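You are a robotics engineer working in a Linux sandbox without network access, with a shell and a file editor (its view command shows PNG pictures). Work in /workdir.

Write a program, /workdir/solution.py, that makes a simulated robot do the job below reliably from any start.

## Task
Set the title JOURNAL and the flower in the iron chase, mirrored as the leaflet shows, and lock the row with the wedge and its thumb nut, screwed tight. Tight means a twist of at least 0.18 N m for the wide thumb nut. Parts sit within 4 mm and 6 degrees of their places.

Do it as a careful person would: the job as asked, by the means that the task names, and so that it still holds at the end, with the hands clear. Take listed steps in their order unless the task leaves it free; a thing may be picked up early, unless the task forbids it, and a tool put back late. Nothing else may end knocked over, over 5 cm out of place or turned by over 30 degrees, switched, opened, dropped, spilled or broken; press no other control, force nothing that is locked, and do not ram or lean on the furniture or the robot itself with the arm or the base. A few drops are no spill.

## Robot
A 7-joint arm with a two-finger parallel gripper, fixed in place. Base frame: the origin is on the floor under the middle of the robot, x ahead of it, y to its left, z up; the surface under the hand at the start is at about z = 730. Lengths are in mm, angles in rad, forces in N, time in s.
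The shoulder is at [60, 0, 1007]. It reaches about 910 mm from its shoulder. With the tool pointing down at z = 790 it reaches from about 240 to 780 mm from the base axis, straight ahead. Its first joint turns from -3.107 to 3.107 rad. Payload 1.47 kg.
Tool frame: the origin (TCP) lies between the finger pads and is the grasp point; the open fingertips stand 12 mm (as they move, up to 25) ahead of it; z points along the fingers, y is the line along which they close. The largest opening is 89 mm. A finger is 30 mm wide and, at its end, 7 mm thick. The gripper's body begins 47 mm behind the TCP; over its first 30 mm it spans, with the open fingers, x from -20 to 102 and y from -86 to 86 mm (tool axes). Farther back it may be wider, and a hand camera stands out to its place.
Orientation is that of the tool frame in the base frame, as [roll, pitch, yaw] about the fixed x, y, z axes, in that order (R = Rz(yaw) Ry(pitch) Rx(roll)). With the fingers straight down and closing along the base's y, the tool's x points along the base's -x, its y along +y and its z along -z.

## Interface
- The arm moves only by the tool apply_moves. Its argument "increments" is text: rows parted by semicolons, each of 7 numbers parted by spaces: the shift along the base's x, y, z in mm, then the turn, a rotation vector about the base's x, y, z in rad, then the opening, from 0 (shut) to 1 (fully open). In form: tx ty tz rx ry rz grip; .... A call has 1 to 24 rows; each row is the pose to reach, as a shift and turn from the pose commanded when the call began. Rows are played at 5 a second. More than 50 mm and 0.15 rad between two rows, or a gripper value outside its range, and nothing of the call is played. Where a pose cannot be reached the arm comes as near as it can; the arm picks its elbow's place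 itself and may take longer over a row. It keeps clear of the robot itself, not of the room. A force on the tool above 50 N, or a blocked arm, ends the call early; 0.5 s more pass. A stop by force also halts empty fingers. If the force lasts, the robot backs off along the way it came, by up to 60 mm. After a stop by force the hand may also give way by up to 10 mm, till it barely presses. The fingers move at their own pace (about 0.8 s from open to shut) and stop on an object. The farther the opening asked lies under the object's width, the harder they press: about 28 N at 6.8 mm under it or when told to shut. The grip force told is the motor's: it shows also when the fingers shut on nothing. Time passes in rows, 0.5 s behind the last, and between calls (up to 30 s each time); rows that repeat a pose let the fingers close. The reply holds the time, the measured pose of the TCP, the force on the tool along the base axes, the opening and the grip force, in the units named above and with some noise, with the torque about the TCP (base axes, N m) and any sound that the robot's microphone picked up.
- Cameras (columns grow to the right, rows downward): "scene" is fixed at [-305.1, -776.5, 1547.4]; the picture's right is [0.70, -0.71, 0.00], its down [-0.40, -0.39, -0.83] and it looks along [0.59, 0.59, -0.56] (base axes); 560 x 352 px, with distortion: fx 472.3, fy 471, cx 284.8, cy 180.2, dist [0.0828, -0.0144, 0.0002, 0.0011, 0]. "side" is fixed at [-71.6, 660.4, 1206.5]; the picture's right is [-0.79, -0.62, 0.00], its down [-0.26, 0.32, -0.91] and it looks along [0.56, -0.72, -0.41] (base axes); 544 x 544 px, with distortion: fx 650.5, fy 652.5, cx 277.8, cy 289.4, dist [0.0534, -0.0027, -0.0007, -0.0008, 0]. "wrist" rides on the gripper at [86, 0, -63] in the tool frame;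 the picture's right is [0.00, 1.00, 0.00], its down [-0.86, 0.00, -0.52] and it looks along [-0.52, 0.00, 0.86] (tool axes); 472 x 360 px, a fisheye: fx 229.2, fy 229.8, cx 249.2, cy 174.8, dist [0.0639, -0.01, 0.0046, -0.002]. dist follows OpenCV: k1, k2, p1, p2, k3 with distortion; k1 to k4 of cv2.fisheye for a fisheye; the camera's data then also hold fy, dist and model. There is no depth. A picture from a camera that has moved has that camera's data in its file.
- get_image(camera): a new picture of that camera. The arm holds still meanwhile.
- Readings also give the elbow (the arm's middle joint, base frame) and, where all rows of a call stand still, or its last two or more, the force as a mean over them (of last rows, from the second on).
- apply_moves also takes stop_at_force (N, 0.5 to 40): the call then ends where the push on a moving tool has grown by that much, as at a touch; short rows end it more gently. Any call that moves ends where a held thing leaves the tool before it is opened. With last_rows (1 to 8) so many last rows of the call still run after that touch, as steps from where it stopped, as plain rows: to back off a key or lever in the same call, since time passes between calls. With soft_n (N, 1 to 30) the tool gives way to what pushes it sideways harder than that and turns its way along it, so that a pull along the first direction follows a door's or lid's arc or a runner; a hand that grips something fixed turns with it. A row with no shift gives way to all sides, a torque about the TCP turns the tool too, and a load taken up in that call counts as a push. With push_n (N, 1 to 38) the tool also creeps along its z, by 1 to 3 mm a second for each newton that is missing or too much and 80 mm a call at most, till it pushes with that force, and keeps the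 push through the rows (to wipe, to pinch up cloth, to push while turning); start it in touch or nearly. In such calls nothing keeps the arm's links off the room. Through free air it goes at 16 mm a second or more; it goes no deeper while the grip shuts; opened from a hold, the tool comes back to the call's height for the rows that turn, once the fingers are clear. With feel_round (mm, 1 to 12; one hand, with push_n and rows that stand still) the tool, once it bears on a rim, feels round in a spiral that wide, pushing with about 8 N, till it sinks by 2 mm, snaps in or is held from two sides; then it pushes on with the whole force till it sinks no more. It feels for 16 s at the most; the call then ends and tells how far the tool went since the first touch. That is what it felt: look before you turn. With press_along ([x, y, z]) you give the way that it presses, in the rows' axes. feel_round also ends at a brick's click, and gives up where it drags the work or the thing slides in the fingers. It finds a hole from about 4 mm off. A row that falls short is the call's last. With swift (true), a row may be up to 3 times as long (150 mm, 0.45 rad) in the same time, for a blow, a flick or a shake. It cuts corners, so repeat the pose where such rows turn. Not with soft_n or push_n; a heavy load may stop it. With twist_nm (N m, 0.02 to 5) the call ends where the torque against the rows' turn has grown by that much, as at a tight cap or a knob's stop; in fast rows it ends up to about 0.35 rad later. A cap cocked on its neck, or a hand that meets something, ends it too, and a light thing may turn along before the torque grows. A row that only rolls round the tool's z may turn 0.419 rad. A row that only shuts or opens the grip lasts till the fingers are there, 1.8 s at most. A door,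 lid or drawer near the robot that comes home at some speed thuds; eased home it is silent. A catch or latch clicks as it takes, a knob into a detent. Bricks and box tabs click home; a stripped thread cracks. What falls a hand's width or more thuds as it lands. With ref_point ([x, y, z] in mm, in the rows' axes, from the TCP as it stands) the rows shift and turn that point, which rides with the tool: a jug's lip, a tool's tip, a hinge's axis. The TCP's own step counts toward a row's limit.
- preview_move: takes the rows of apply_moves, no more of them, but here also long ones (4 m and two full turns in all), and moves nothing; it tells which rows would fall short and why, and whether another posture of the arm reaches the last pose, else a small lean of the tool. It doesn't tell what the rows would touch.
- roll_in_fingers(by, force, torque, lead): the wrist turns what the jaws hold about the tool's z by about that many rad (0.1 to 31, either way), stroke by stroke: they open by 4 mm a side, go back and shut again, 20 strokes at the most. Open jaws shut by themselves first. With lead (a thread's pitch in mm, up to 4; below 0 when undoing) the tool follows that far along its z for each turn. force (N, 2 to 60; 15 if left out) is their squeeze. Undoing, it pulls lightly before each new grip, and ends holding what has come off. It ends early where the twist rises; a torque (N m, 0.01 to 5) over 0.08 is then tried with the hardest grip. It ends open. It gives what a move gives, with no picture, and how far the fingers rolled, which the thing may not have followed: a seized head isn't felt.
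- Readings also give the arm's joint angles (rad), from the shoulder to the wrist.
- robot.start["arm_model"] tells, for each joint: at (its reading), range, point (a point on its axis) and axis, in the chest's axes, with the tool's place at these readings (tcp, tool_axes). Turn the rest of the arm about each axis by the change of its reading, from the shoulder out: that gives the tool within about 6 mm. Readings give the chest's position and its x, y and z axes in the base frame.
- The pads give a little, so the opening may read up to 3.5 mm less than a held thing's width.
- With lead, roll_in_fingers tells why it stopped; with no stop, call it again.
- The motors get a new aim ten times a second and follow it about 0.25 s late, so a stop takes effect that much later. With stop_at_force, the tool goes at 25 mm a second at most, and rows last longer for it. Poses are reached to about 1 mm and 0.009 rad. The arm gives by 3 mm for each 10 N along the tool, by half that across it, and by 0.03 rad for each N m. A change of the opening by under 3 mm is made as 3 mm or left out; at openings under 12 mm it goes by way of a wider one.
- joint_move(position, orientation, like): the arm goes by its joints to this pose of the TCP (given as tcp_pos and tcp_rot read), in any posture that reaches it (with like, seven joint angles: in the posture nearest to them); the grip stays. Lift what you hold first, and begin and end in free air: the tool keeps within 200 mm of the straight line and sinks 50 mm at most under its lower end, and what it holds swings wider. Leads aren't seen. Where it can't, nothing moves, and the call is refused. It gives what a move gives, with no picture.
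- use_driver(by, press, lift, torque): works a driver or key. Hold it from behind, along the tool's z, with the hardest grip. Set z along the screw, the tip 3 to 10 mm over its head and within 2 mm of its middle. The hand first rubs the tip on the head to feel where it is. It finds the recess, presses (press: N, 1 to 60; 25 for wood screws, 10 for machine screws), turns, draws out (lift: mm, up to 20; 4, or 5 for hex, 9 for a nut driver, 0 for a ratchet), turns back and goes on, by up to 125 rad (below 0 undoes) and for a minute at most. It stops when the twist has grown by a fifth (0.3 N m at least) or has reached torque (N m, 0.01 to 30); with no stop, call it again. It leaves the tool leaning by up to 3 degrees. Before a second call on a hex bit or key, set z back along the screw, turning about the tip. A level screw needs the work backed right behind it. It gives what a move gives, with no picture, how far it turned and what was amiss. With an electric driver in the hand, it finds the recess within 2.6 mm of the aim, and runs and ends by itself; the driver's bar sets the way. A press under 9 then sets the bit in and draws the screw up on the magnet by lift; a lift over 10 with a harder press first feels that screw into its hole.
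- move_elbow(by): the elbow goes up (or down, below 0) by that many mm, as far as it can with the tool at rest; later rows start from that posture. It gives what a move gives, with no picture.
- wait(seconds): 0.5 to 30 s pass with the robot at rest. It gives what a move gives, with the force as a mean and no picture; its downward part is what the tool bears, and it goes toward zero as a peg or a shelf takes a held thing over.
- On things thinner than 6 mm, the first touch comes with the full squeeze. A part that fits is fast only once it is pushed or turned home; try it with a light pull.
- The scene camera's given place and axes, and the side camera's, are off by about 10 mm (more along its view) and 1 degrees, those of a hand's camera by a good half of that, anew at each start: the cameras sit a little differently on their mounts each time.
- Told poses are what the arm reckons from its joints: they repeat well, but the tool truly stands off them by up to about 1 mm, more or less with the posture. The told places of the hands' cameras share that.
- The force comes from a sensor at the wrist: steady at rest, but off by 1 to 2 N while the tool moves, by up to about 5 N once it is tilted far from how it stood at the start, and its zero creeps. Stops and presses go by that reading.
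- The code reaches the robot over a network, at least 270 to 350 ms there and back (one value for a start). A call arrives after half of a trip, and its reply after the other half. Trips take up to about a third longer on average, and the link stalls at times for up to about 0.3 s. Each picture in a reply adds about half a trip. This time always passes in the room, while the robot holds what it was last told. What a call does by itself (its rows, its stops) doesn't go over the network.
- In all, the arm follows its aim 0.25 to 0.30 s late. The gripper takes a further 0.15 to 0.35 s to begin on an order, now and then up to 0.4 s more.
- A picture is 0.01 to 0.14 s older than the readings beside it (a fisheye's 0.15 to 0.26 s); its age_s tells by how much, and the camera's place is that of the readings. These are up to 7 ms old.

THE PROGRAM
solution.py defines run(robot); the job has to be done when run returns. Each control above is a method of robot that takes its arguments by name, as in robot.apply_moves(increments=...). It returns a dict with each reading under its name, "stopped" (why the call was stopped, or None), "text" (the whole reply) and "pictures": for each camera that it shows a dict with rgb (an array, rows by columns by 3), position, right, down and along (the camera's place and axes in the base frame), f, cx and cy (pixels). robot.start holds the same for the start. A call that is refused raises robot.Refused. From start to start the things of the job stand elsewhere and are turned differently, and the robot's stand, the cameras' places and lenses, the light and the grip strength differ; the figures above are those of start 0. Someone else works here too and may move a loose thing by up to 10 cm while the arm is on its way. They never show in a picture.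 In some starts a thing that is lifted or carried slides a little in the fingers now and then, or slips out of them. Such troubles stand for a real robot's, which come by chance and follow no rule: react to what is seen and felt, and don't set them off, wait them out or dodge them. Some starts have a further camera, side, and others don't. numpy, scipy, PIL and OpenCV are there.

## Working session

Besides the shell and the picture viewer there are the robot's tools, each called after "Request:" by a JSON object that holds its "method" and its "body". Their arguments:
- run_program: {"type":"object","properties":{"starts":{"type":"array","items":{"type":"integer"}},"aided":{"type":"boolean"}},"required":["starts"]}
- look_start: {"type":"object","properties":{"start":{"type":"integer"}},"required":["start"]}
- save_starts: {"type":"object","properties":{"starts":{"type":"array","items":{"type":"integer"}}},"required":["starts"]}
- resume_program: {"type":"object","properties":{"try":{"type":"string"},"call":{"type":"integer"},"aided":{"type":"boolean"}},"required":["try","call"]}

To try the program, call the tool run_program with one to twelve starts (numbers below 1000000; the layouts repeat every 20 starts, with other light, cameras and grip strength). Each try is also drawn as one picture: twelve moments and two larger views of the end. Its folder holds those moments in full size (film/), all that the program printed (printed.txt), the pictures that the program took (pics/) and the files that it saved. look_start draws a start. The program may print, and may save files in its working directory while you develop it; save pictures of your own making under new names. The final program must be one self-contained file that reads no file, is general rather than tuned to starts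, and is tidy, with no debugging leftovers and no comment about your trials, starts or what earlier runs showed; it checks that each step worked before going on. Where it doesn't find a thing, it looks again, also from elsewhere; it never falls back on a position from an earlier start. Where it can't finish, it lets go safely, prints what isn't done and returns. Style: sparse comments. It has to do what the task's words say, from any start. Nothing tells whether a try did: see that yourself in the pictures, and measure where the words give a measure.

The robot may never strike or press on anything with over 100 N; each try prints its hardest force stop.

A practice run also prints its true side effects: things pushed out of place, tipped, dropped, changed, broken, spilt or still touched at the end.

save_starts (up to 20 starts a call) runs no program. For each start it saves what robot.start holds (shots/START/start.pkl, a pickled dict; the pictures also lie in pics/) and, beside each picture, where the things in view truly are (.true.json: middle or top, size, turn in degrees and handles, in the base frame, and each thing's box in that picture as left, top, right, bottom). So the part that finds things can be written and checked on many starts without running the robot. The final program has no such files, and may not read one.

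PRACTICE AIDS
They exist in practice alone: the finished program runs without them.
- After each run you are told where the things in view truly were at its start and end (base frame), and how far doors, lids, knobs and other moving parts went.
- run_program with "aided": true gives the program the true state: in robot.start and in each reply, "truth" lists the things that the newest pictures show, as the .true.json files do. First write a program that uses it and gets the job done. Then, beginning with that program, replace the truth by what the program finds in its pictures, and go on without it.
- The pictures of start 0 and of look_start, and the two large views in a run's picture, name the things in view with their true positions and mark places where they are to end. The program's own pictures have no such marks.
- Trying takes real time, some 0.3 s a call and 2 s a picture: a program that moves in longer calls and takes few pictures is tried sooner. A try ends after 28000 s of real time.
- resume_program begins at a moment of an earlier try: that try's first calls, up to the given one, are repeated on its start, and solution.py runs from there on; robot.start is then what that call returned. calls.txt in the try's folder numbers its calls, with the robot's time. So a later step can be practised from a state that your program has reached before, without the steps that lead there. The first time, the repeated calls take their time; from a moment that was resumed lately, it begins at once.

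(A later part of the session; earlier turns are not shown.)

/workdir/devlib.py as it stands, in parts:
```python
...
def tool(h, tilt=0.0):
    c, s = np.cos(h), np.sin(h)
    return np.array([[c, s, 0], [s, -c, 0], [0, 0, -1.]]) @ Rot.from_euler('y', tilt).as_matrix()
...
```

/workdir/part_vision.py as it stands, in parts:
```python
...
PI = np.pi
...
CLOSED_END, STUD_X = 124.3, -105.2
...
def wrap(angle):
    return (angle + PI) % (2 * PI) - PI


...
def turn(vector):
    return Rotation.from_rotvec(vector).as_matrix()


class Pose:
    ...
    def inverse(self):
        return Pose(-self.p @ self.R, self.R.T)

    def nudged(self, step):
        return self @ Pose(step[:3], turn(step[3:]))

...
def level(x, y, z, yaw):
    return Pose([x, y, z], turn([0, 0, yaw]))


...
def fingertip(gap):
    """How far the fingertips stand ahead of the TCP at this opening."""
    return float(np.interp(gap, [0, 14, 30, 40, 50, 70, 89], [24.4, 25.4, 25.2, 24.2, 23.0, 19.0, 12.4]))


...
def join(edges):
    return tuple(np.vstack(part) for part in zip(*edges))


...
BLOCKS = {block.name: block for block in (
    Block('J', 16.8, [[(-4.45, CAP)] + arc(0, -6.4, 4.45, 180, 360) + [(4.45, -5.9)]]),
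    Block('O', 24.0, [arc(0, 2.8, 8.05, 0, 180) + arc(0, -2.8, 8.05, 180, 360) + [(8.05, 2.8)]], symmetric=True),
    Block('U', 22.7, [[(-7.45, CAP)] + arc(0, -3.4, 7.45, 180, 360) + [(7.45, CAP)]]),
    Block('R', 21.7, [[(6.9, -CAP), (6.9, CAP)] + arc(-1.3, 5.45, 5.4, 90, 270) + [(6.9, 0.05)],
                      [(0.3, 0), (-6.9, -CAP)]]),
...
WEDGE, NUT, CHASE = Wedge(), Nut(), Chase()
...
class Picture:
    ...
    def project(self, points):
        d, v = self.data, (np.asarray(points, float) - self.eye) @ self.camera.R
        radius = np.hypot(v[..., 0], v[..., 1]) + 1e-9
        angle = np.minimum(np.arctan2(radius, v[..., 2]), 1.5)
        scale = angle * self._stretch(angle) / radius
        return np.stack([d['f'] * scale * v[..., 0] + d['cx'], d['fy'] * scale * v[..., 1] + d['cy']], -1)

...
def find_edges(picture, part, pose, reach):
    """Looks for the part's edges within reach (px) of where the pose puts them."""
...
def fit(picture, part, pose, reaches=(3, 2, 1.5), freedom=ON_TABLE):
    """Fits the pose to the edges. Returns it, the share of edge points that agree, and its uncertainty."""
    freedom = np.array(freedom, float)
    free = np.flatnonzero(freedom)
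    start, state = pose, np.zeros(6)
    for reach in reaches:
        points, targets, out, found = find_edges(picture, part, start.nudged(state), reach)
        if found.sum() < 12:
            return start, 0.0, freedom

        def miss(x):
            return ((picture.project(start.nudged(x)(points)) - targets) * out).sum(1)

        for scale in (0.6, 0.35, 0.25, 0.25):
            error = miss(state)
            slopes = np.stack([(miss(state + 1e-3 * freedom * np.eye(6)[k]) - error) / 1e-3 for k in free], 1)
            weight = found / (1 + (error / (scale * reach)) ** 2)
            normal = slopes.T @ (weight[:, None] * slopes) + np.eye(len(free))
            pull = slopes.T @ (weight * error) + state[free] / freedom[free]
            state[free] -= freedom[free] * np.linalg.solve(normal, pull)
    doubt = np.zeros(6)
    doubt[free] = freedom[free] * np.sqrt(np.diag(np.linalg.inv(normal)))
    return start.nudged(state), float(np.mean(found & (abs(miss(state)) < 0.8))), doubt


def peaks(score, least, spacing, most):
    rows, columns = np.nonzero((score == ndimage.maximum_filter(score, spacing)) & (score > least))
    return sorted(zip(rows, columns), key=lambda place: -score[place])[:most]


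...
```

```bash
cd /workdir && python3 t6.py 2 7 9 10
```

```text
== start 2
0 R 0.93, L 0.92, E 0.92, O 0.90 BAD(2 -7), L 0.89 BAD(364 -92), flower 0.88, T 0.86 BAD(536 -169), J 0.77 BAD(693 -70)
1 L 0.89 BAD(430 -179), T 0.83 BAD(250 21), L 0.83 BAD(437 10), L 0.80 BAD(398 74), J 0.80 BAD(187 11), L 0.79 BAD(396 76), T 0.77 BAD(237 -164)
2 N 0.95, A 0.95, U 0.95, K 0.93, T 0.90, L 0.86 BAD(483 -104), T 0.86 BAD(228 -82), L 0.85 BAD(667 77), J 0.84, T 0.78 BAD(282 -74), L 0.77 BAD(442 -179), L 0.76 BAD(446 3), J 0.76 BAD(338 -125)
3 N 0.98, K 0.97, T 0.94, J 0.93, L 0.88 BAD(634 78)
4 N 0.98, U 0.98, K 0.95, T 0.95, A 0.95, J 0.92
5 L 0.96, E 0.93, R 0.92, O 0.91, L 0.88 BAD(173 -98), flower 0.88
t 13.878655910491943
4 nut (array([4.2 , 1.69]), 0) | 19 nut (array([ 3.23, -3.3 ]), 0) | 5 wedge (array([ 4.59, -1.15]), 0) | 13 wedge (array([-2.89,  0.74]), 0) | 4 wedge None | 5 nut None | 0 wedge (array([ 4.19, -1.27]), 3) | 3 nut (array([ 4.54, -1.07]), 0) | t 1.6320559978485107
chase 0.9841117858886719 [ 2.5 -1.5] 179.0 t 0.2975904941558838
cal 30 [-3.78 -4.21 -4.95 -0.85  0.19 -0.62] 755.3 0.14
cal 36 [-4.02 -4.46 -5.06 -0.88  0.25 -0.58] 754.89 0.22
 chase 14 [-0.2   1.13] 0.41 share 1.00/0.79 [0.21 0.1  0.08] [3.7, 1.0]
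 chase 15 [0.05 1.43] 0.33 share 1.00/0.60 [0.42 0.09 0.07] [3.57, 0.94]
 chase 16 [0.39 0.8 ] 0.35 share 1.00/0.64 [0.16 0.15 0.11] [None, 1.02]
 chase 17 [1.04 0.91] -0.1 share 0.86/0.31 [0.54 0.09 0.08] [2.47, 0.99]
 chase 18 [0.05 1.03] 0.31 share 0.95/0.65 [0.23 0.1  0.1 ] [4.98, None]
== start 7
0 L 0.92, R 0.87, L 0.84 BAD(261 -159), E 0.84, L 0.81 BAD(69 -175), T 0.79 BAD(884 99), O 0.79 BAD(4 -9), T 0.78 BAD(692 58), flower 0.77, T 0.77 BAD(901 88)
1 O 0.87 BAD(8 7), E 0.87, T 0.85 BAD(544 -4), T 0.84 BAD(562 43), L 0.84 BAD(383 -92), L 0.83 BAD(399 -50), L 0.82 BAD(262 107), L 0.81 BAD(241 -95), J 0.80 BAD(651 93), L 0.79 BAD(173 -169), L 0.77 BAD(247 42), L 0.76 BAD(166 -172)
2 A 0.90, T 0.83 BAD(243 125), L 0.83 BAD(549 94), U 0.82, L 0.82 BAD(356 153), L 0.81 BAD(439 128), L 0.81 BAD(300 -87), L 0.81 BAD(366 -95), T 0.81 BAD(429 -90), L 0.80 BAD(529 3), L 0.78 BAD(534 5), L 0.78 BAD(338 -88), L 0.77 BAD(531 180), N 0.76
3 A 0.94, N 0.93, U 0.91, K 0.91, L 0.83 BAD(747 -113), T 0.82, T 0.81 BAD(355 87), L 0.80 BAD(629 92), J 0.80, L 0.79 BAD(594 -92)
4 U 0.93, K 0.92, T 0.90, A 0.89, J 0.84, L 0.76 BAD(649 -81)
5 L 0.90, E 0.89, L 0.86 BAD(55 -177), O 0.86 BAD(0 -8), R 0.83, flower 0.81
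t 14.127985000610352
4 nut (array([7.13, 1.11]), 0) | 19 nut None | 5 wedge None | 13 wedge None | 4 wedge None | 5 nut None | 0 wedge (array([ 1.01, -3.06]), 0) | 3 nut (array([-0.17, -1.42]), 0) | t 1.450251817703247
chase 0.9319580793380737 [-1.5 -7. ] 180.0 t 0.29175758361816406
cal 19 [ -4.1   -2.3  -12.25  -0.27   0.21  -0.02] 754.86 0.19
cal 36 [ -3.72  -1.44 -12.45  -0.12   0.09  -0.02] 755.35 0.15
 chase 14 [-0.39 -0.02] -0.32 share 1.00/0.69 [0.23 0.12 0.09] [2.43, 1.03]
 chase 15 [ 0.03 -0.84] -0.38 share 1.00/0.59 [0.3  0.09 0.07] [2.35, 1.02]
 chase 16 [ 0.43 -0.81] -0.32 share 1.00/0.62 [0.23 0.12 0.1 ] [None, 1.04]
 chase 17 [-0.64 -0.6 ] -0.37 share 0.99/0.59 [0.5  0.07 0.05] [2.71, 1.08]
 chase 18 [ 0.24 -0.42] -0.36 share 1.00/0.68 [0.16 0.15 0.11] [2.68, None]
== start 9
0 L 0.94, R 0.94, E 0.93, flower 0.92, O 0.90, L 0.86 BAD(210 -77), L 0.77 BAD(154 -171)
1 L 0.84 BAD(332 -169), T 0.83 BAD(268 7), L 0.82 BAD(396 -66), J 0.78 BAD(184 11), L 0.75 BAD(385 -158)
2 A 0.96, U 0.94, N 0.94, L 0.93 BAD(420 -78), T 0.92, K 0.91, L 0.85 BAD(416 23), L 0.85 BAD(447 -82), L 0.82 BAD(449 158), L 0.81 BAD(416 -146), J 0.80, L 0.80 BAD(394 18), L 0.80 BAD(774 -97), L 0.79 BAD(546 -163), L 0.78 BAD(547 93)
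3 K 0.95, T 0.92, J 0.91, L 0.87 BAD(732 104), T 0.82 BAD(318 -12), A 0.82 BAD(274 110), L 0.80 BAD(748 -169), L 0.77 BAD(723 -79)
4 N 0.98, U 0.97, A 0.97, T 0.96, K 0.94, J 0.91
5 L 0.96, E 0.95, O 0.94, flower 0.91, R 0.91, L 0.78 BAD(59 -177), L 0.75 BAD(169 -86)
t 13.440520524978638
4 nut (array([2.26, 2.41]), 0) | 19 nut (array([0.23, 0.89]), 0) | 5 wedge (array([1.92, 1.07]), 1) | 13 wedge (array([-1.76, -2.08]), 1) | 4 wedge None | 5 nut None | 0 wedge (array([0.63, 1.28]), 1) | 3 nut (array([-1.2 ,  1.51]), 0) | t 1.8087890148162842
chase 0.9796382784843445 [1.5 3. ] 0.0 t 0.28786730766296387
cal 36 [-1.37  1.56 -1.37 -0.17 -0.18  0.29] 756.21 0.15
cal 36 [-1.39  1.31 -1.3  -0.23 -0.18  0.28] 756.0 0.19
 chase 14 [-0.16 -0.53] 0.02 share 0.98/0.78 [0.24 0.1  0.08] [3.04, 0.96]
 chase 15 [-1.1  -0.35] -0.01 share 0.93/0.71 [0.52 0.09 0.07] [2.49, 1.05]
 chase 16 [-0.08 -0.77] -0.18 share 0.58/0.57 [0.22 0.21 0.19] [None, 0.98]
 chase 17 [-3.61 -0.41] -0.51 share 0.88/0.54 [4.55 0.07 0.05] [None, 1.17]
 chase 18 [-0.68 -0.19] -0.48 share 0.99/0.72 [0.15 0.15 0.11] [1.78, None]
== start 10
0 L 0.90, R 0.90, L 0.90 BAD(60 -177), flower 0.88, E 0.88, O 0.86
1 O 0.94, flower 0.90, T 0.83 BAD(368 -34), J 0.81 BAD(613 1), J 0.81 BAD(483 54), L 0.80 BAD(302 99), L 0.79 BAD(284 -163), L 0.79 BAD(204 -69), L 0.79 BAD(220 18), J 0.78 BAD(470 -41)
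2 A 0.94, N 0.92, K 0.89, L 0.89 BAD(580 100), T 0.88, U 0.85, J 0.84, L 0.84 BAD(319 159), L 0.80 BAD(399 69)
3 N 0.97, A 0.96, K 0.94, T 0.93, U 0.92, J 0.89
4 N 0.98, U 0.95, A 0.95, T 0.95, K 0.94, J 0.92, L 0.82 BAD(538 11)
5 L 0.94, E 0.94, O 0.94, R 0.93, flower 0.91, L 0.78 BAD(57 -178)
t 13.369922637939453
4 nut (array([3.3 , 5.62]), 0) | 19 nut (array([2.25, 2.97]), 0) | 5 wedge (array([4.25, 3.87]), 0) | 13 wedge (array([-0.75, -4.7 ]), -1) | 4 wedge None | 5 nut None | 0 wedge None | 3 nut (array([2.92, 3.23]), 0) | t 1.6029133796691895
chase 0.9931725859642029 [3.  1.5] 179.0 t 0.2929840087890625
cal 36 [-1.54  3.84 -1.23  0.12 -0.02 -0.49] 755.61 0.14
cal 36 [-1.48  3.52 -1.19  0.03 -0.03 -0.49] 755.49 0.17
 chase 14 [0.58 0.28] -0.3 share 1.00/0.69 [0.22 0.11 0.08] [2.27, 0.99]
 chase 15 [ 0.1  -0.23] -0.43 share 1.00/0.64 [0.4  0.09 0.07] [2.74, 0.97]
 chase 16 [0.41 0.04] -0.38 share 1.00/0.56 [0.2  0.17 0.13] [None, 1.0]
 chase 17 [0.23 0.46] -0.42 share 1.00/0.64 [0.56 0.07 0.06] [None, 1.0]
 chase 18 [0.73 0.26] -0.45 share 1.00/0.54 [0.15 0.16 0.12] [3.02, None]
```

```bash
cd /workdir && cat > part_arm.py <<'EOF'
from part_vision import *


# ---------------------------------------------------------------- the arm

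class Stance:
    """A tool pose with the fingers down: the heading is the camera's side, a tilt raises the camera."""

    def __init__(self, p, heading, tilt=0.0):
        self.p, self.heading, self.tilt = np.array(p, float), heading, tilt
        self.pose = Pose(p, turn([0, 0, heading]) @ np.diag([1.0, -1, -1]) @ turn([0, -tilt, 0]))

    def shifted(self, by):
        return Stance(self.p + by, self.heading, self.tilt)

    def at_height(self, z):
        return Stance([*self.p[:2], z], self.heading, self.tilt)

    def toward(self, other, share):
        return Stance(self.p + share * (other.p - self.p), self.heading + share * (other.heading - self.heading),
                      self.tilt + share * (other.tilt - self.tilt))


def azimuth(p):
    return np.arctan2(p[1], p[0])


class Arm:
    def __init__(self, robot):
        self.robot, self.correction = robot, np.zeros(6)
        self.read(robot.start)
        self.aim, self.trust, self.opening = self.stance, 1, self.width

    def read(self, reply):
        self.reply, self.stopped = reply, reply.get('stopped')
        self.width, self.force = reply['gripper_width'], np.array(reply['wrist_force'])
        self.joints = np.array(reply['joint angles'])
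        p, R = np.array(reply['tcp_pos']), Rotation.from_euler('xyz', reply['tcp_rot']).as_matrix()
        rough = azimuth(p) - self.joints[6]
        heading = rough + wrap(np.arctan2(R[0, 1], -R[1, 1]) - rough)
        self.stance = Stance(p, heading, np.arctan2(R[2, 0], -R[2, 2]))

    def play(self, stances, **options):
        """Plays rows, and keeps track of the commanded pose, which the readings show only roughly."""
        rows = []
        for stance in stances:
            spin = Rotation.from_matrix(stance.pose.R @ self.aim.pose.R.T).as_rotvec()
            numbers = [*(stance.p - self.aim.p), *spin, np.clip(self.opening / FULL_OPENING, 0, 1)]
            rows.append(' '.join(f'{number:.4f}' for number in numbers))
        self.read(self.robot.apply_moves(increments=';'.join(rows), **options))
        last = stances[-1]
        seen = Stance(self.stance.p, last.heading + wrap(self.stance.heading - last.heading), self.stance.tilt)
        off = np.linalg.norm(seen.p - last.p) + 60 * (abs(seen.heading - last.heading) + abs(seen.tilt - last.tilt))
        if self.stopped or off > 4 or 'push_n' in options:
            self.aim, self.trust = seen, 1
        elif np.linalg.norm(self.force) < 3:
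            self.trust = min(self.trust + 1, 8)
            self.aim = last.toward(seen, 1 / self.trust)
        else:
            self.aim = last
        return not self.stopped

    def move(self, *targets, step=40.0, **options):
        """Goes in straight lines. Returns False where the robot stopped short."""
        path, start = [], self.aim
        for target in targets:
            swing = np.hypot(target.heading - start.heading, target.tilt - start.tilt)
            count = int(np.ceil(max(np.linalg.norm(target.p - start.p) / step, swing / 0.13, 1)))
            path += [start.toward(target, (k + 1) / count) for k in range(count)]
            start = target
        path.append(start)
        return all(self.play(path[k:k + 24], **options) for k in range(0, len(path), 24))

    def grip(self, opening):
        self.opening = opening
        self.play([self.aim] * 3)

    def home(self, stance):
        bearing = azimuth(stance.p)
        self.read(self.robot.joint_move(
            position=stance.p.tolist(), orientation=Rotation.from_matrix(stance.pose.R).as_euler('xyz').tolist(),
            like=[bearing, 0, 0, 1.9, 0, 1.2, wrap(bearing - stance.heading)]))
        self.aim, self.trust = self.stance, 1

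    def look(self):
        data = self.robot.get_image(camera='wrist')['pictures']['wrist']
        return Picture(data, self.width, self.correction)


FULL_OPENING = 89.0
EOF
cat > dev2.py <<'EOF'
import pickle, numpy as np
np.set_printoptions(precision=2, suppress=True, linewidth=200)
class Spy:
    """wraps the robot, keeps truth and a log"""
    def __init__(s, robot):
        s._r = robot; s.start = robot.start; s.Refused = robot.Refused; s.th = {}; s.log = []; s.n = 0; s.last = robot.start; s._take(robot.start)
    def _take(s, o):
        for t in o.get('truth') or []:
            k = t['name'].replace('letter ', '').replace(' block', '').split()[-1]
            s.th[{'ornament': 'flower'}.get(k, k.upper() if len(k) == 1 else k)] = t
    def __getattr__(s, name):
        f = getattr(s._r, name)
        def call(**kw):
            o = f(**kw); s.n += 1; s._take(o)
            if 'tcp_pos' in o: s.last = o
            if name == 'get_image':
                s.log.append(dict(n=s.n, pic=list(o['pictures'].values())[0], truth=dict(s.th), gap=s.last['gripper_width'], o={k: v for k, v in s.last.items() if k not in ('pictures', 'truth')}))
            return o
        return call
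    def say(s, tag=''):
        o = s.last
        print(s.n, tag, 't', o['clock'], 'p', o['tcp_pos'], o['tcp_rot'], 'F', o['wrist_force'], 'T', o['wrist_torque'], 'w', o['gripper_width'], o['gripper_force'], 'j7', o['joint angles'][6], o['stopped'] or '', [l for l in o['text'].split('\n') if not l.startswith(('clock', 'tcp', 'wrist', 'gripper', 'joint', 'elbow', 'chest', 'stopped'))] or '')
    def save(s): pickle.dump(s.log, open('log.pkl', 'wb'))
EOF
cat > solution.py <<'EOF'
import sys; sys.path.insert(0, '/workdir')
from part_arm import *
from dev2 import *
def run(robot):
    r = Spy(robot); a = Arm(r)
    a.correction = np.load('/workdir/runs/006_start10/corr.npy')[:6]
    try: go(r, a)
    finally: r.save()
def tp(r, n, z):
    t = r.th[n]; return level(*t['centre'][:2], z, np.radians(t['yaw']))
def near(h, p): return azimuth(p) + wrap(h - azimuth(p))
def chase_now(r, a):
    for _ in range(2):
        c = tp(r, 'chase', 730)
        a.move(Stance([*c.p[:2], 880], near(c.yaw if np.cos(c.yaw) < 0 else c.yaw + PI, c.p)))
        pic = a.look()
    c, sh, db = fit(pic, CHASE, tp(r, 'chase', 730), (5, 3, 1.5)); print('chase', c.p, c.yaw, sh)
    return c
def pick(r, a, part, pose, flip, offset, depth, gap):
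    h = near(pose.yaw + flip, pose.p)
    a.opening = 48
    a.move(a.aim.at_height(850), Stance([*pose([offset, 0, 0])[:2], 850], h))
    a.move(a.aim.at_height(pose.p[2] + 50)); pic = a.look()
    pose, sh, db = fit(pic, part, pose, (5, 3, 1.5)); print(part.name, pose.p, sh)
    off = pic.tool.p - a.stance.p
    s = Stance(pose([offset, 0, 0]) - off + [0, 0, fingertip(gap) - depth], near(pose.yaw + flip, pose.p) if part is not NUT else h)
    a.move(s.shifted([0, 0, 14])); a.move(s, step=3, stop_at_force=5); r.say('down')
    a.grip(0); r.say('grip')
    held = Pose(a.stance.p + off, a.stance.pose.R).inverse() @ pose
    a.move(a.aim.shifted([0, 0, 45]), step=15); r.say('up')
    return held
def place(r, a, part, held, goal, flip, hover):
    h = near(goal.yaw + flip, goal.p)
    s = Stance([0, 0, 0], h); s = Stance(goal.p - s.pose(held.p) + [0, 0, hover], h)
    a.move(s.at_height(a.aim.p[2])); a.move(s); r.say('hover')
def go(r, a):
    a.move(Stance([min(a.aim.p[0], 430), a.aim.p[1], 1080], a.aim.heading))
    a.home(Stance([470, 330, 1030], 1.57)); a.look()
    a.move(Stance([470, -300, 1030], 1.57)); a.look()
    print(r.preview_move(increments='0 0 -1 0 0 0 1')['text'])
    c = chase_now(r, a)
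    flipc = 0 if np.cos(c.yaw) < 0 else PI
    for name in ('J', 'wedge', 'nut'):
        part = BLOCKS.get(name) or {'wedge': WEDGE, 'nut': NUT}[name]
        pose = tp(r, name, 734 + part.height)
        if name == 'wedge': pose = pose @ Pose([-12, 0, 0])
        held = pick(r, a, part, pose, flipc, 10 if name == 'wedge' else 0, 6.5 if name != 'J' else 8, 28)
        gx = {'J': 100, 'wedge': STUD_X, 'nut': STUD_X}[name]; gz = {'J': 32, 'wedge': 22, 'nut': 32}[name]
        hover = {'J': 18, 'wedge': 24, 'nut': 12}[name]
        place(r, a, part, held, c @ Pose([gx, 0, gz]), flipc, hover)
        for k in range(2):
            pic = a.look()
            c, sh, db = fit(pic, CHASE, c, (3, 2, 1.5), (2, 2, 0, 0, 0, .03))
            po, sh2, db2 = fit(pic, part, pic.tool @ held, (3, 2, 1.5), (3, 1, .5, 0, 0.02, .02))
            rel = c.inverse() @ po
            print('rel', rel.p, rel.yaw, sh, db, sh2, db2, 'inhand', (pic.tool.inverse() @ po).p, held.p)
            if k == 0:
                d = c.R @ np.array([gx - rel.p[0], -rel.p[1], 0]) + (a.stance.p - a.aim.p) * [1, 1, 0]
                a.move(Stance(a.aim.p + d, a.aim.heading - (wrap(rel.yaw) if name != 'nut' else 0)))
        z0 = a.stance.p[2]
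        a.move(a.aim.shifted([0, 0, -hover - 2]), step=.8, stop_at_force=3); r.say('placed %.1f of %.1f' % (z0 - a.stance.p[2], rel.p[2] - gz))
        a.look()
        if name != 'nut':
            a.grip(40); a.move(a.aim.shifted([0, 0, 30])); a.look()
        if name == 'J':
            a.opening = 0
            s = Stance(c([100 - 8.4 - 15 - 4, 0, 10 + 4 + 24.4]), a.aim.heading)
            a.move(s.shifted([0, 0, 25])); a.move(s, step=2, stop_at_force=3); r.say('behind'); a.look()
            a.move(s.shifted(c.R[:, 0] * 24), step=1, stop_at_force=3); r.say('pushed %s' % c.inverse()(a.stance.p)); a.look()
            a.move(a.aim.shifted(c.R[:, 0] * -3)); a.move(a.aim.shifted([0, 0, 40])); pic = a.look()
            c2, sh, db = fit(pic, CHASE, c); print('chase moved', (c.inverse() @ c2).p)
            po, sh, db = fit(pic, part, c @ Pose([116, 0, 32])); print('J at', (c2.inverse() @ po).p, sh)
    a.read(r.roll_in_fingers(by=3.0, force=15, torque=0.25, lead=1.0)); r.say('roll'); a.look()
EOF
```

```text
(no output)
```

Request:
{"method": "run_program", "body": {"starts": [10], "aided": true}}

```text
start 10: the program ran to its end; ended at 113 s after 68 calls; force stops 6, the hardest at 55 N; side effects: none; picture: runs/007_start10/film.png
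truly, at the start (base frame, mm): iron type chase middle [442.0, 16.0, 744.0], turned -29.0 degrees; letter j block middle [538.0, -364.0, 746.0], turned -82.0 degrees; letter o block middle [504.0, 224.0, 746.0], turned -99.0 degrees; letter u block middle [387.0, -261.0, 746.0], turned -83.0 degrees; letter r block middle [514.0, 339.0, 746.0], turned -97.0 degrees; letter n block middle [527.0, -248.0, 746.0], turned -81.0 degrees; letter a block middle [457.0, -255.0, 746.0], turned -82.0 degrees; letter l block middle [445.0, 345.0, 746.0], turned -99.0 degrees; flower ornament block middle [434.0, 230.0, 746.0], turned -93.0 degrees; dark wooden wedge middle [371.0, 310.0, 740.0], turned -95.0 degrees; wide thumb nut middle [397.0, -359.0, 739.0], turned -85.0 degrees; letter t block middle [532.0, -306.0, 746.0], turned -81.0 degrees; red type tray middle [463.0, -312.0, 734.0], turned -85.0 degrees; letter k block middle [468.0, -370.0, 746.0], turned -82.0 degrees; folded blue t-shirt middle [415.0, -585.0, 761.0], turned -89.0 degrees; folded blue t-shirt middle [425.0, -580.0, 740.0], turned -91.0 degrees
truly, at the end (base frame, mm): iron type chase middle [441.0, 17.0, 744.0], turned -30.0 degrees; letter j block middle [541.0, -40.0, 752.0], turned -30.0 degrees; letter o block middle [504.0, 224.0, 746.0], turned -99.0 degrees; letter u block middle [387.0, -261.0, 746.0], turned -83.0 degrees; letter r block middle [514.0, 339.0, 746.0], turned -97.0 degrees; letter n block middle [527.0, -248.0, 746.0], turned -81.0 degrees; letter a block middle [457.0, -255.0, 746.0], turned -82.0 degrees; letter l block middle [445.0, 345.0, 746.0], turned -99.0 degrees; flower ornament block middle [434.0, 230.0, 746.0], turned -93.0 degrees; dark wooden wedge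 middle [377.0, 27.0, 758.0], turned -28.0 degrees; wide thumb nut middle [397.0, -359.0, 739.0], turned -85.0 degrees; red type tray middle [463.0, -312.0, 734.0], turned -85.0 degrees; letter t block middle [532.0, -306.0, 746.0], turned -81.0 degrees; letter k block middle [468.0, -370.0, 746.0], turned -82.0 degrees; typesetting leaflet middle [724.0, 45.0, 863.0], turned -90.0 degrees; green type tray middle [440.0, 287.0, 734.0], turned -95.0 degrees
 0.03] 0.4 [0.26 0.42 0.49 0.   0.02 0.02] inhand [ 1.11  0.12 20.65] [ 1.6   0.14 20.81]
48 placed 1.3 of 32.9 t 87.4 p [347.3, 52.4, 795.7] [-2.998, 1.154, 2.749] F [0.0, -0.4, 2.0] T [0.24, 0.2, 0.06] w 30.0 27.8 j7 -0.183 stopped in row 1: the force on the tool changed by as much as was asked; the commanded pose now lies on the row's line, as far along as the tool got ['stops so far: 2, the hardest at 50 N']
nut [ 397. -359.  744.] 0.0
57 down t 98.4 p [373.2, -156.8, 851.7] [-0.237, 1.394, -1.274] F [-0.4, 0.4, 3.7] T [0.55, 0.16, 0.06] w 48.4 0.1 j7 0.157 stopped in row 2: the force on the tool changed by as much as was asked; the commanded pose now lies on the row's line, as far along as the tool got ['stops so far: 6, the hardest at 55 N']
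58 grip t 100.6 p [372.7, -156.7, 851.9] [-0.215, 1.391, -1.25] F [-1.8, 1.5, 8.9] T [0.97, 0.49, 0.1] w 0.0 22.5 j7 0.164  ['mean force: [-1.61, 1.35, 8.61]', 'stops so far: 6, the hardest at 55 N']
59 up t 102.3 p [373.2, -157.0, 895.8] [-0.19, 1.372, -1.229] F [0.1, -0.1, 1.4] T [0.32, 0.04, 0.03] w 0.0 22.6 j7 0.037  ['stops so far: 6, the hardest at 55 N']
61 hover t 105.3 p [362.4, -86.5, 897.8] [-0.081, 1.012, -1.012] F [-0.2, 0.3, 2.0] T [0.4, 0.1, 0.04] w 0.0 22.9 j7 0.288 stopped in row 2: the arm was blocked; the commanded pose is now the measured one ['the wrist leant on something, up to 28 N', 'stops so far: 8, the hardest at 55 N']
rel [-248.4  -117.8   125.99] -2.9735692121671473 0.0 [2.   2.   0.   0.   0.   0.03] 0.0 [3.   1.   0.5  0.   0.02 0.02] inhand [ -73.12  -82.9  -201.92] [ -73.12  -82.9  -201.92]
rel [-248.67 -117.91  125.04] -2.9659417547932065 0.0 [2.   2.   0.   0.   0.   0.03] 0.0 [3.   1.   0.5  0.   0.02 0.02] inhand [ -73.12  -82.9  -201.92] [ -73.12  -82.9  -201.92]
65 placed 0.8 of 93.0 t 109.5 p [361.2, -85.6, 897.8] [-0.078, 1.002, -1.007] F [-0.1, 0.2, 2.0] T [0.39, 0.09, 0.03] w 0.0 22.4 j7 0.297 stopped in row 5: the arm was blocked; the commanded pose is now the measured one ['the wrist leant on something, up to 39 N', 'hardest press of base, trunk or arm so far: 34 N', 'stops so far: 10, the hardest at 55 N']
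67 roll t 112.5 p [361.1, -85.6, 897.8] [-0.078, 1.002, -1.007] F [-0.1, 0.2, 2.0] T [0.38, 0.09, 0.02] w 0.0 22.7 j7 0.297 the jaws are shut, and hold nothing ['mean force: [-0.1, 0.28, 2.04]', 'the wrist leant on something, up to 6 N', 'hardest press of base, trunk or arm so far: 34 N', 'stops so far: 10, the hardest at 55 N', 'fingers rolled: 0.0', 'strokes: 0']
```

```bash
cd /workdir && cut -c1-420 runs/007_start10/printed.txt | head -30
```

```text
every row is in reach
chase [441.19  16.4  730.  ] -0.5129785875394034 1.0
J [ 538.7  -363.72  756.  ] 0.7945205479452054
15 down t 26.8 p [537.9, -363.6, 773.1] [-3.14, 0.012, 1.73] F [0.1, 0.1, 0.2] T [-0.01, 0.01, 0.0] w 48.0 0.0 j7 -2.67  
16 grip t 28.7 p [538.0, -363.6, 773.5] [-3.14, 0.012, 1.73] F [0.1, 0.1, 0.4] T [-0.01, 0.01, 0.01] w 30.0 27.5 j7 -2.67  ['mean force: [0.09, 0.09, 0.32]']
17 up t 30.4 p [537.9, -363.3, 818.8] [-3.14, 0.012, 1.73] F [0.1, 0.0, -0.4] T [-0.01, 0.03, 0.0] w 30.0 28.0 j7 -2.639  
19 hover t 34.8 p [527.5, -32.7, 797.1] [-3.14, 0.016, 2.627] F [0.1, 0.2, 0.1] T [-0.02, 0.02, 0.0] w 30.0 28.1 j7 -2.82  
rel [97.    0.18 50.05] 0.001934660039409691 0.8 [0.34 0.18 0.   0.   0.   0.  ] 0.5166666666666667 [0.51 0.29 0.49 0.   0.02 0.02] inhand [ 0.99  0.58 17.24] [-0.19 -0.33 17.28]
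rel [96.69  0.24 49.97] -0.007343569379322759 0.5679012345679012 [0.34 0.2  0.   0.   0.   0.  ] 0.55 [0.48 0.24 0.49 0.   0.02 0.02] inhand [ 1.31  0.73 17.31] [-0.19 -0.33 17.28]
23 placed 17.9 of 18.0 t 43.0 p [530.6, -34.6, 779.5] [-3.14, 0.016, 2.629] F [0.2, 0.2, 0.6] T [-0.02, 0.03, 0.0] w 30.0 28.2 j7 -2.847 stopped in row 24: the force on the tool changed by as much as was asked; the commanded pose now lies on the row's line, as far along as the tool got 
29 behind t 52.5 p [509.2, -21.2, 768.8] [-3.14, 0.045, 2.627] F [0.0, 0.0, 0.5] T [0.01, 0.01, 0.01] w 0.0 22.8 j7 -2.787  
31 pushed [86.25 -0.25 38.  ] t 57.3 p [521.1, -28.0, 768.0] [-3.14, 0.045, 2.627] F [-0.4, 0.4, 0.2] T [0.02, 0.02, 0.0] w 0.0 22.4 j7 -2.81 stopped in row 17: the force on the tool changed by as much as was asked; the commanded pose now lies on the row's line, as far along as the tool got 
chase moved [-20.55   0.08   0.  ]
J at [136.55   0.74  32.  ] 0.0
wedge [373.29 321.77 746.  ] 0.8
40 down t 70.2 p [371.3, 312.6, 764.8] [-3.142, 0.387, 1.478] F [0.3, -0.1, -0.3] T [0.03, 0.03, 0.01] w 48.0 0.0 j7 -0.436  
41 grip t 72.3 p [371.4, 312.6, 764.8] [-3.142, 0.386, 1.478] F [0.3, 0.0, -0.2] T [0.02, 0.03, 0.01] w 30.0 28.0 j7 -0.436  ['mean force: [0.3, -0.07, -0.13]']
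42 up t 74.0 p [371.0, 312.5, 810.4] [-3.142, 0.386, 1.478] F [0.2, -0.1, -0.5] T [0.03, 0.04, 0.0] w 30.0 28.0 j7 -0.457  
44 hover t 79.1 p [354.7, 61.6, 801.1] [-3.103, 1.195, 2.67] F [-1.1, -3.7, -0.3] T [0.25, -0.08, 0.33] w 30.0 28.0 j7 -0.127 stopped in row 5: the force on the tool passed its limit at 50 N (the readings are from after the stop); the commanded pose is now the measured one ['stops so far: 1, the hardest at 50 N']
rel [-84.88  -8.1   55.76] 1.2577100312085951 0.47540983606557374 [1.33 2.   0.   0.   0.   0.03] 0.375 [0.25 0.66 0.49 0.   0.02 0.02] inhand [ 2.81  0.18 21.24] [ 1.6   0.14 20.81]
rel [-85.56 -14.41  54.92] 1.2591726469058735 0.0 [2.   2.   0.   0.   0.   0.03] 0.4 [0.26 0.42 0.49 0.   0.02 0.02] inhand [ 1.11  0.12 20.65] [ 1.6   0.14 20.81]
48 placed 1.3 of 32.9 t 87.4 p [347.3, 52.4, 795.7] [-2.998, 1.154, 2.749] F [0.0, -0.4, 2.0] T [0.24, 0.2, 0.06] w 30.0 27.8 j7 -0.183 stopped in row 1: the force on the tool changed by as much as was asked; the commanded pose now lies on the row's line, as far along as the tool got ['stops so far: 2, the hardest at 50 N']
nut [ 397. -359.  744.] 0.0
57 down t 98.4 p [373.2, -156.8, 851.7] [-0.237, 1.394, -1.274] F [-0.4, 0.4, 3.7] T [0.55, 0.16, 0.06] w 48.4 0.1 j7 0.157 stopped in row 2: the force on the tool changed by as much as was asked; the commanded pose now lies on the row's line, as far along as the tool got ['stops so far: 6, the hardest at 55 N']
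58 grip t 100.6 p [372.7, -156.7, 851.9] [-0.215, 1.391, -1.25] F [-1.8, 1.5, 8.9] T [0.97, 0.49, 0.1] w 0.0 22.5 j7 0.164  ['mean force: [-1.61, 1.35, 8.61]', 'stops so far: 6, the hardest at 55 N']
59 up t 102.3 p [373.2, -157.0, 895.8] [-0.19, 1.372, -1.229] F [0.1, -0.1, 1.4] T [0.32, 0.04, 0.03] w 0.0 22.6 j7 0.037  ['stops so far: 6, the hardest at 55 N']
61 hover t 105.3 p [362.4, -86.5, 897.8] [-0.081, 1.012, -1.012] F [-0.2, 0.3, 2.0] T [0.4, 0.1, 0.04] w 0.0 22.9 j7 0.288 stopped in row 2: the arm was blocked; the commanded pose is now the measured one ['the wrist leant on something, up to 28 N', 'stops so far: 8, the hardest at 55 N']
rel [-248.4  -117.8   125.99] -2.9735692121671473 0.0 [2.   2.   0.   0.   0.   0.03] 0.0 [3.   1.   0.5  0.   0.02 0.02] inhand [ -73.12  -82.9  -201.92] [ -73.12  -82.9  -201.92]
rel [-248.67 -117.91  125.04] -2.9659417547932065 0.0 [2.   2.   0.   0.   0.   0.03] 0.0 [3.   1.   0.5  0.   0.02 0.02] inhand [ -73.12  -82.9  -201.92] [ -73.12  -82.9  -201.92]
65 placed 0.8 of 93.0 t 109.5 p [361.2, -85.6, 897.8] [-0.078, 1.002, -1.007] F [-0.1, 0.2, 2.0] T [0.39, 0.09, 0.03] w 0.0 22.4 j7 0.297 stopped in row 5: the arm was blocked; the commanded pose is now the measured one ['the wrist leant on something, up to 39 N', 'hardest press of base, trunk or arm so far: 34 N', 'stops so far: 10, the hardest at 55 N']
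```

View /workdir/runs/007_start10/film.png

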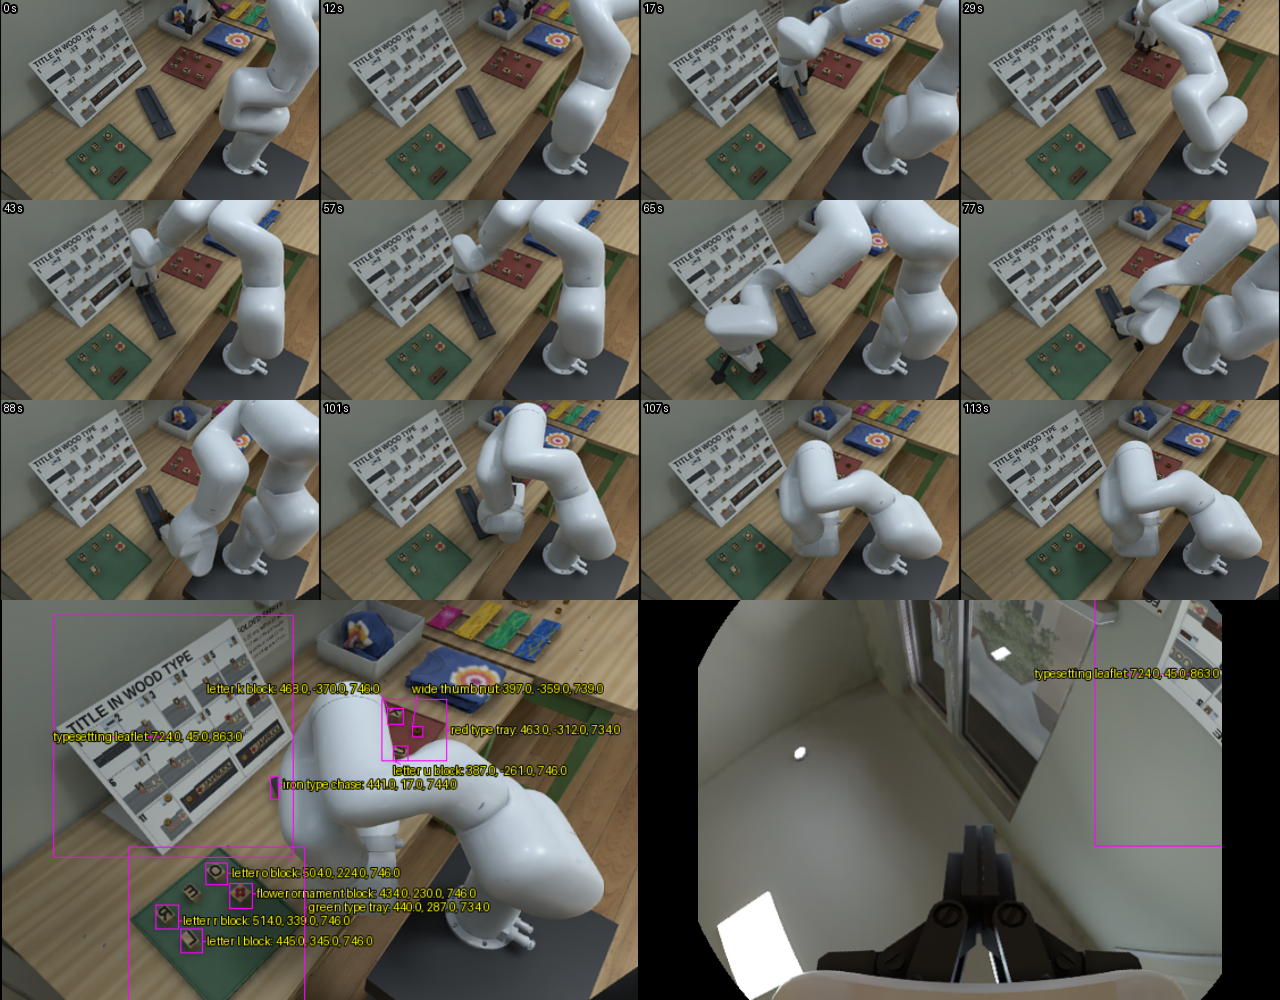

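```bash
cd /workdir && sed -i 's/turn(\[0, -tilt, 0\]))/turn([0, tilt, 0]))/' part_arm.py && cat > sheet.py <<'EOF'
import sys, glob, cv2, numpy as np
# sheet.py run first count [cols] [scale]
run=sys.argv[1]; fs=sorted(glob.glob(f'runs/{run}/pics/*_wrist.png'))
num=lambda f:int(f.split('/')[-1].split('_')[0])
if ',' in sys.argv[2]: want=list(map(int,sys.argv[2].strip(',').split(','))); fs=[f for f in fs if num(f) in want]
else: fs=[f for f in fs if num(f)>=int(sys.argv[2])][:int(sys.argv[3])]
cols=int(sys.argv[4]) if len(sys.argv)>4 else 3; sc=float(sys.argv[5]) if len(sys.argv)>5 else 1
ims=[]
for f in fs:
    im=cv2.resize(cv2.imread(f),None,fx=sc,fy=sc,interpolation=cv2.INTER_CUBIC); cv2.putText(im,str(num(f)),(4,18),0,.6,(0,255,255),2); ims.append(im)
while len(ims)%cols: ims.append(ims[0]*0)
cv2.imwrite('v/a.png',np.vstack([np.hstack(ims[i:i+cols]) for i in range(0,len(ims),cols)]))
EOF
ls runs/007_start10/pics | grep png | tr '\n' ' '; python3 sheet.py 007_start10 13 9
```

```text
000_scene.png 000_side.png 000_wrist.png 004_wrist.png 007_wrist.png 010_wrist.png 013_wrist.png 017_wrist.png 026_wrist.png 028_wrist.png 031_wrist.png 034_wrist.png 038_wrist.png 041_wrist.png 044_wrist.png 048_wrist.png 057_wrist.png 060_wrist.png 062_wrist.png 066_wrist.png 070_wrist.png 078_wrist.png 081_wrist.png 083_wrist.png 085_wrist.png 
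```

View /workdir/v/a.png

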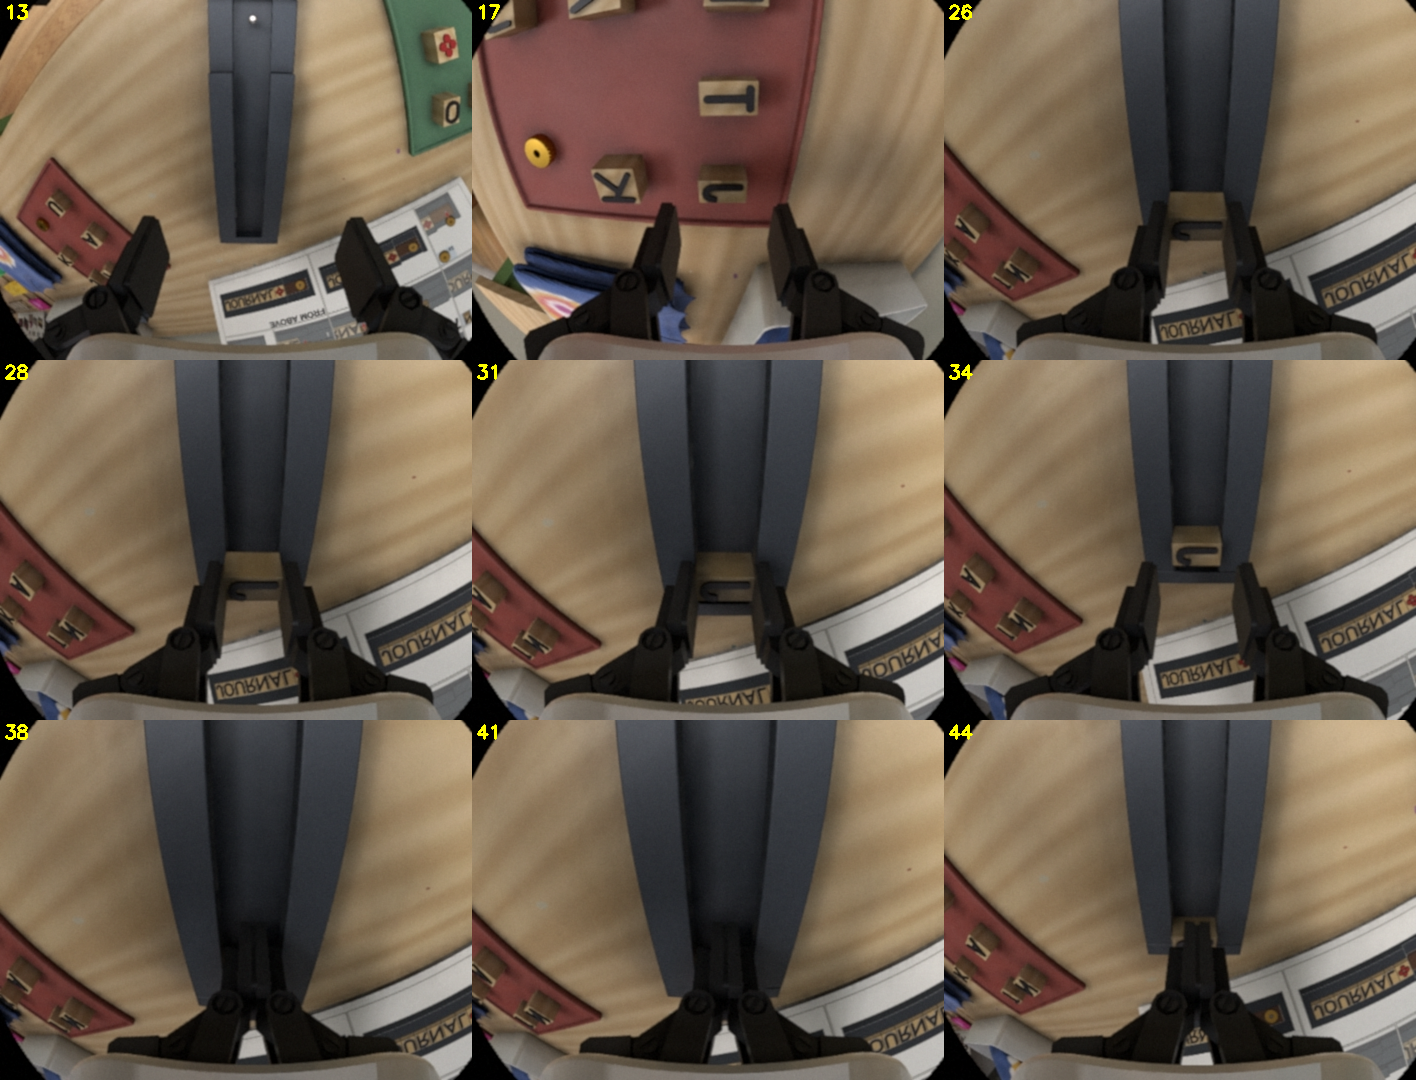

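```bash
cd /workdir && python3 - <<'EOF'
s=open('part_vision.py').read()
a=s.index("    freedom = np.array(freedom, float)"); b=s.index("def peaks(")
s=s[:a]+'''    freedom = np.array(freedom, float)
    state = np.zeros(6)
    for reach in reaches:
        points, targets, out, found = find_edges(picture, part, pose.nudged(state * freedom), reach)
        if found.sum() < 12:
            return pose, 0.0, freedom
        errors = [((picture.project(pose.nudged((state + step) * freedom)(points)) - targets) * out).sum(1)
                  for step in np.vstack([np.zeros(6), 1e-3 * np.eye(6)])]
        error, slopes = errors[0], (np.array(errors[1:]) - errors[0]).T / 1e-3
        for scale in (0.6, 0.35, 0.25, 0.25):
            weight = found / (1 + (error / (scale * reach)) ** 2)
            normal = slopes.T @ (weight[:, None] * slopes) + np.eye(6)
            step = -np.linalg.solve(normal, slopes.T @ (weight * error) + state)
            state, error = state + step, error + slopes @ step
    doubt = freedom * np.sqrt(np.diag(np.linalg.inv(normal)))
    return pose.nudged(state * freedom), float(np.mean(found & (abs(error) < 0.8))), doubt


'''+s[b:]
open('part_vision.py','w').write(s)
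EOF
sed -i "s/for name in ('J', 'wedge', 'nut')/for name in ('O', 'wedge', 'nut')/; s/name != 'J' else/name != 'O' else/; s/{'J': 100/{'O': 100/; s/{'J': 32/{'O': 32/; s/{'J': 18/{'O': 18/; s/if name == 'J'/if name == 'O'/; s/100 - 8.4 - 15 - 4/100 - 12 - 15 - 4/" solution.py
```

```text
(no output)
```

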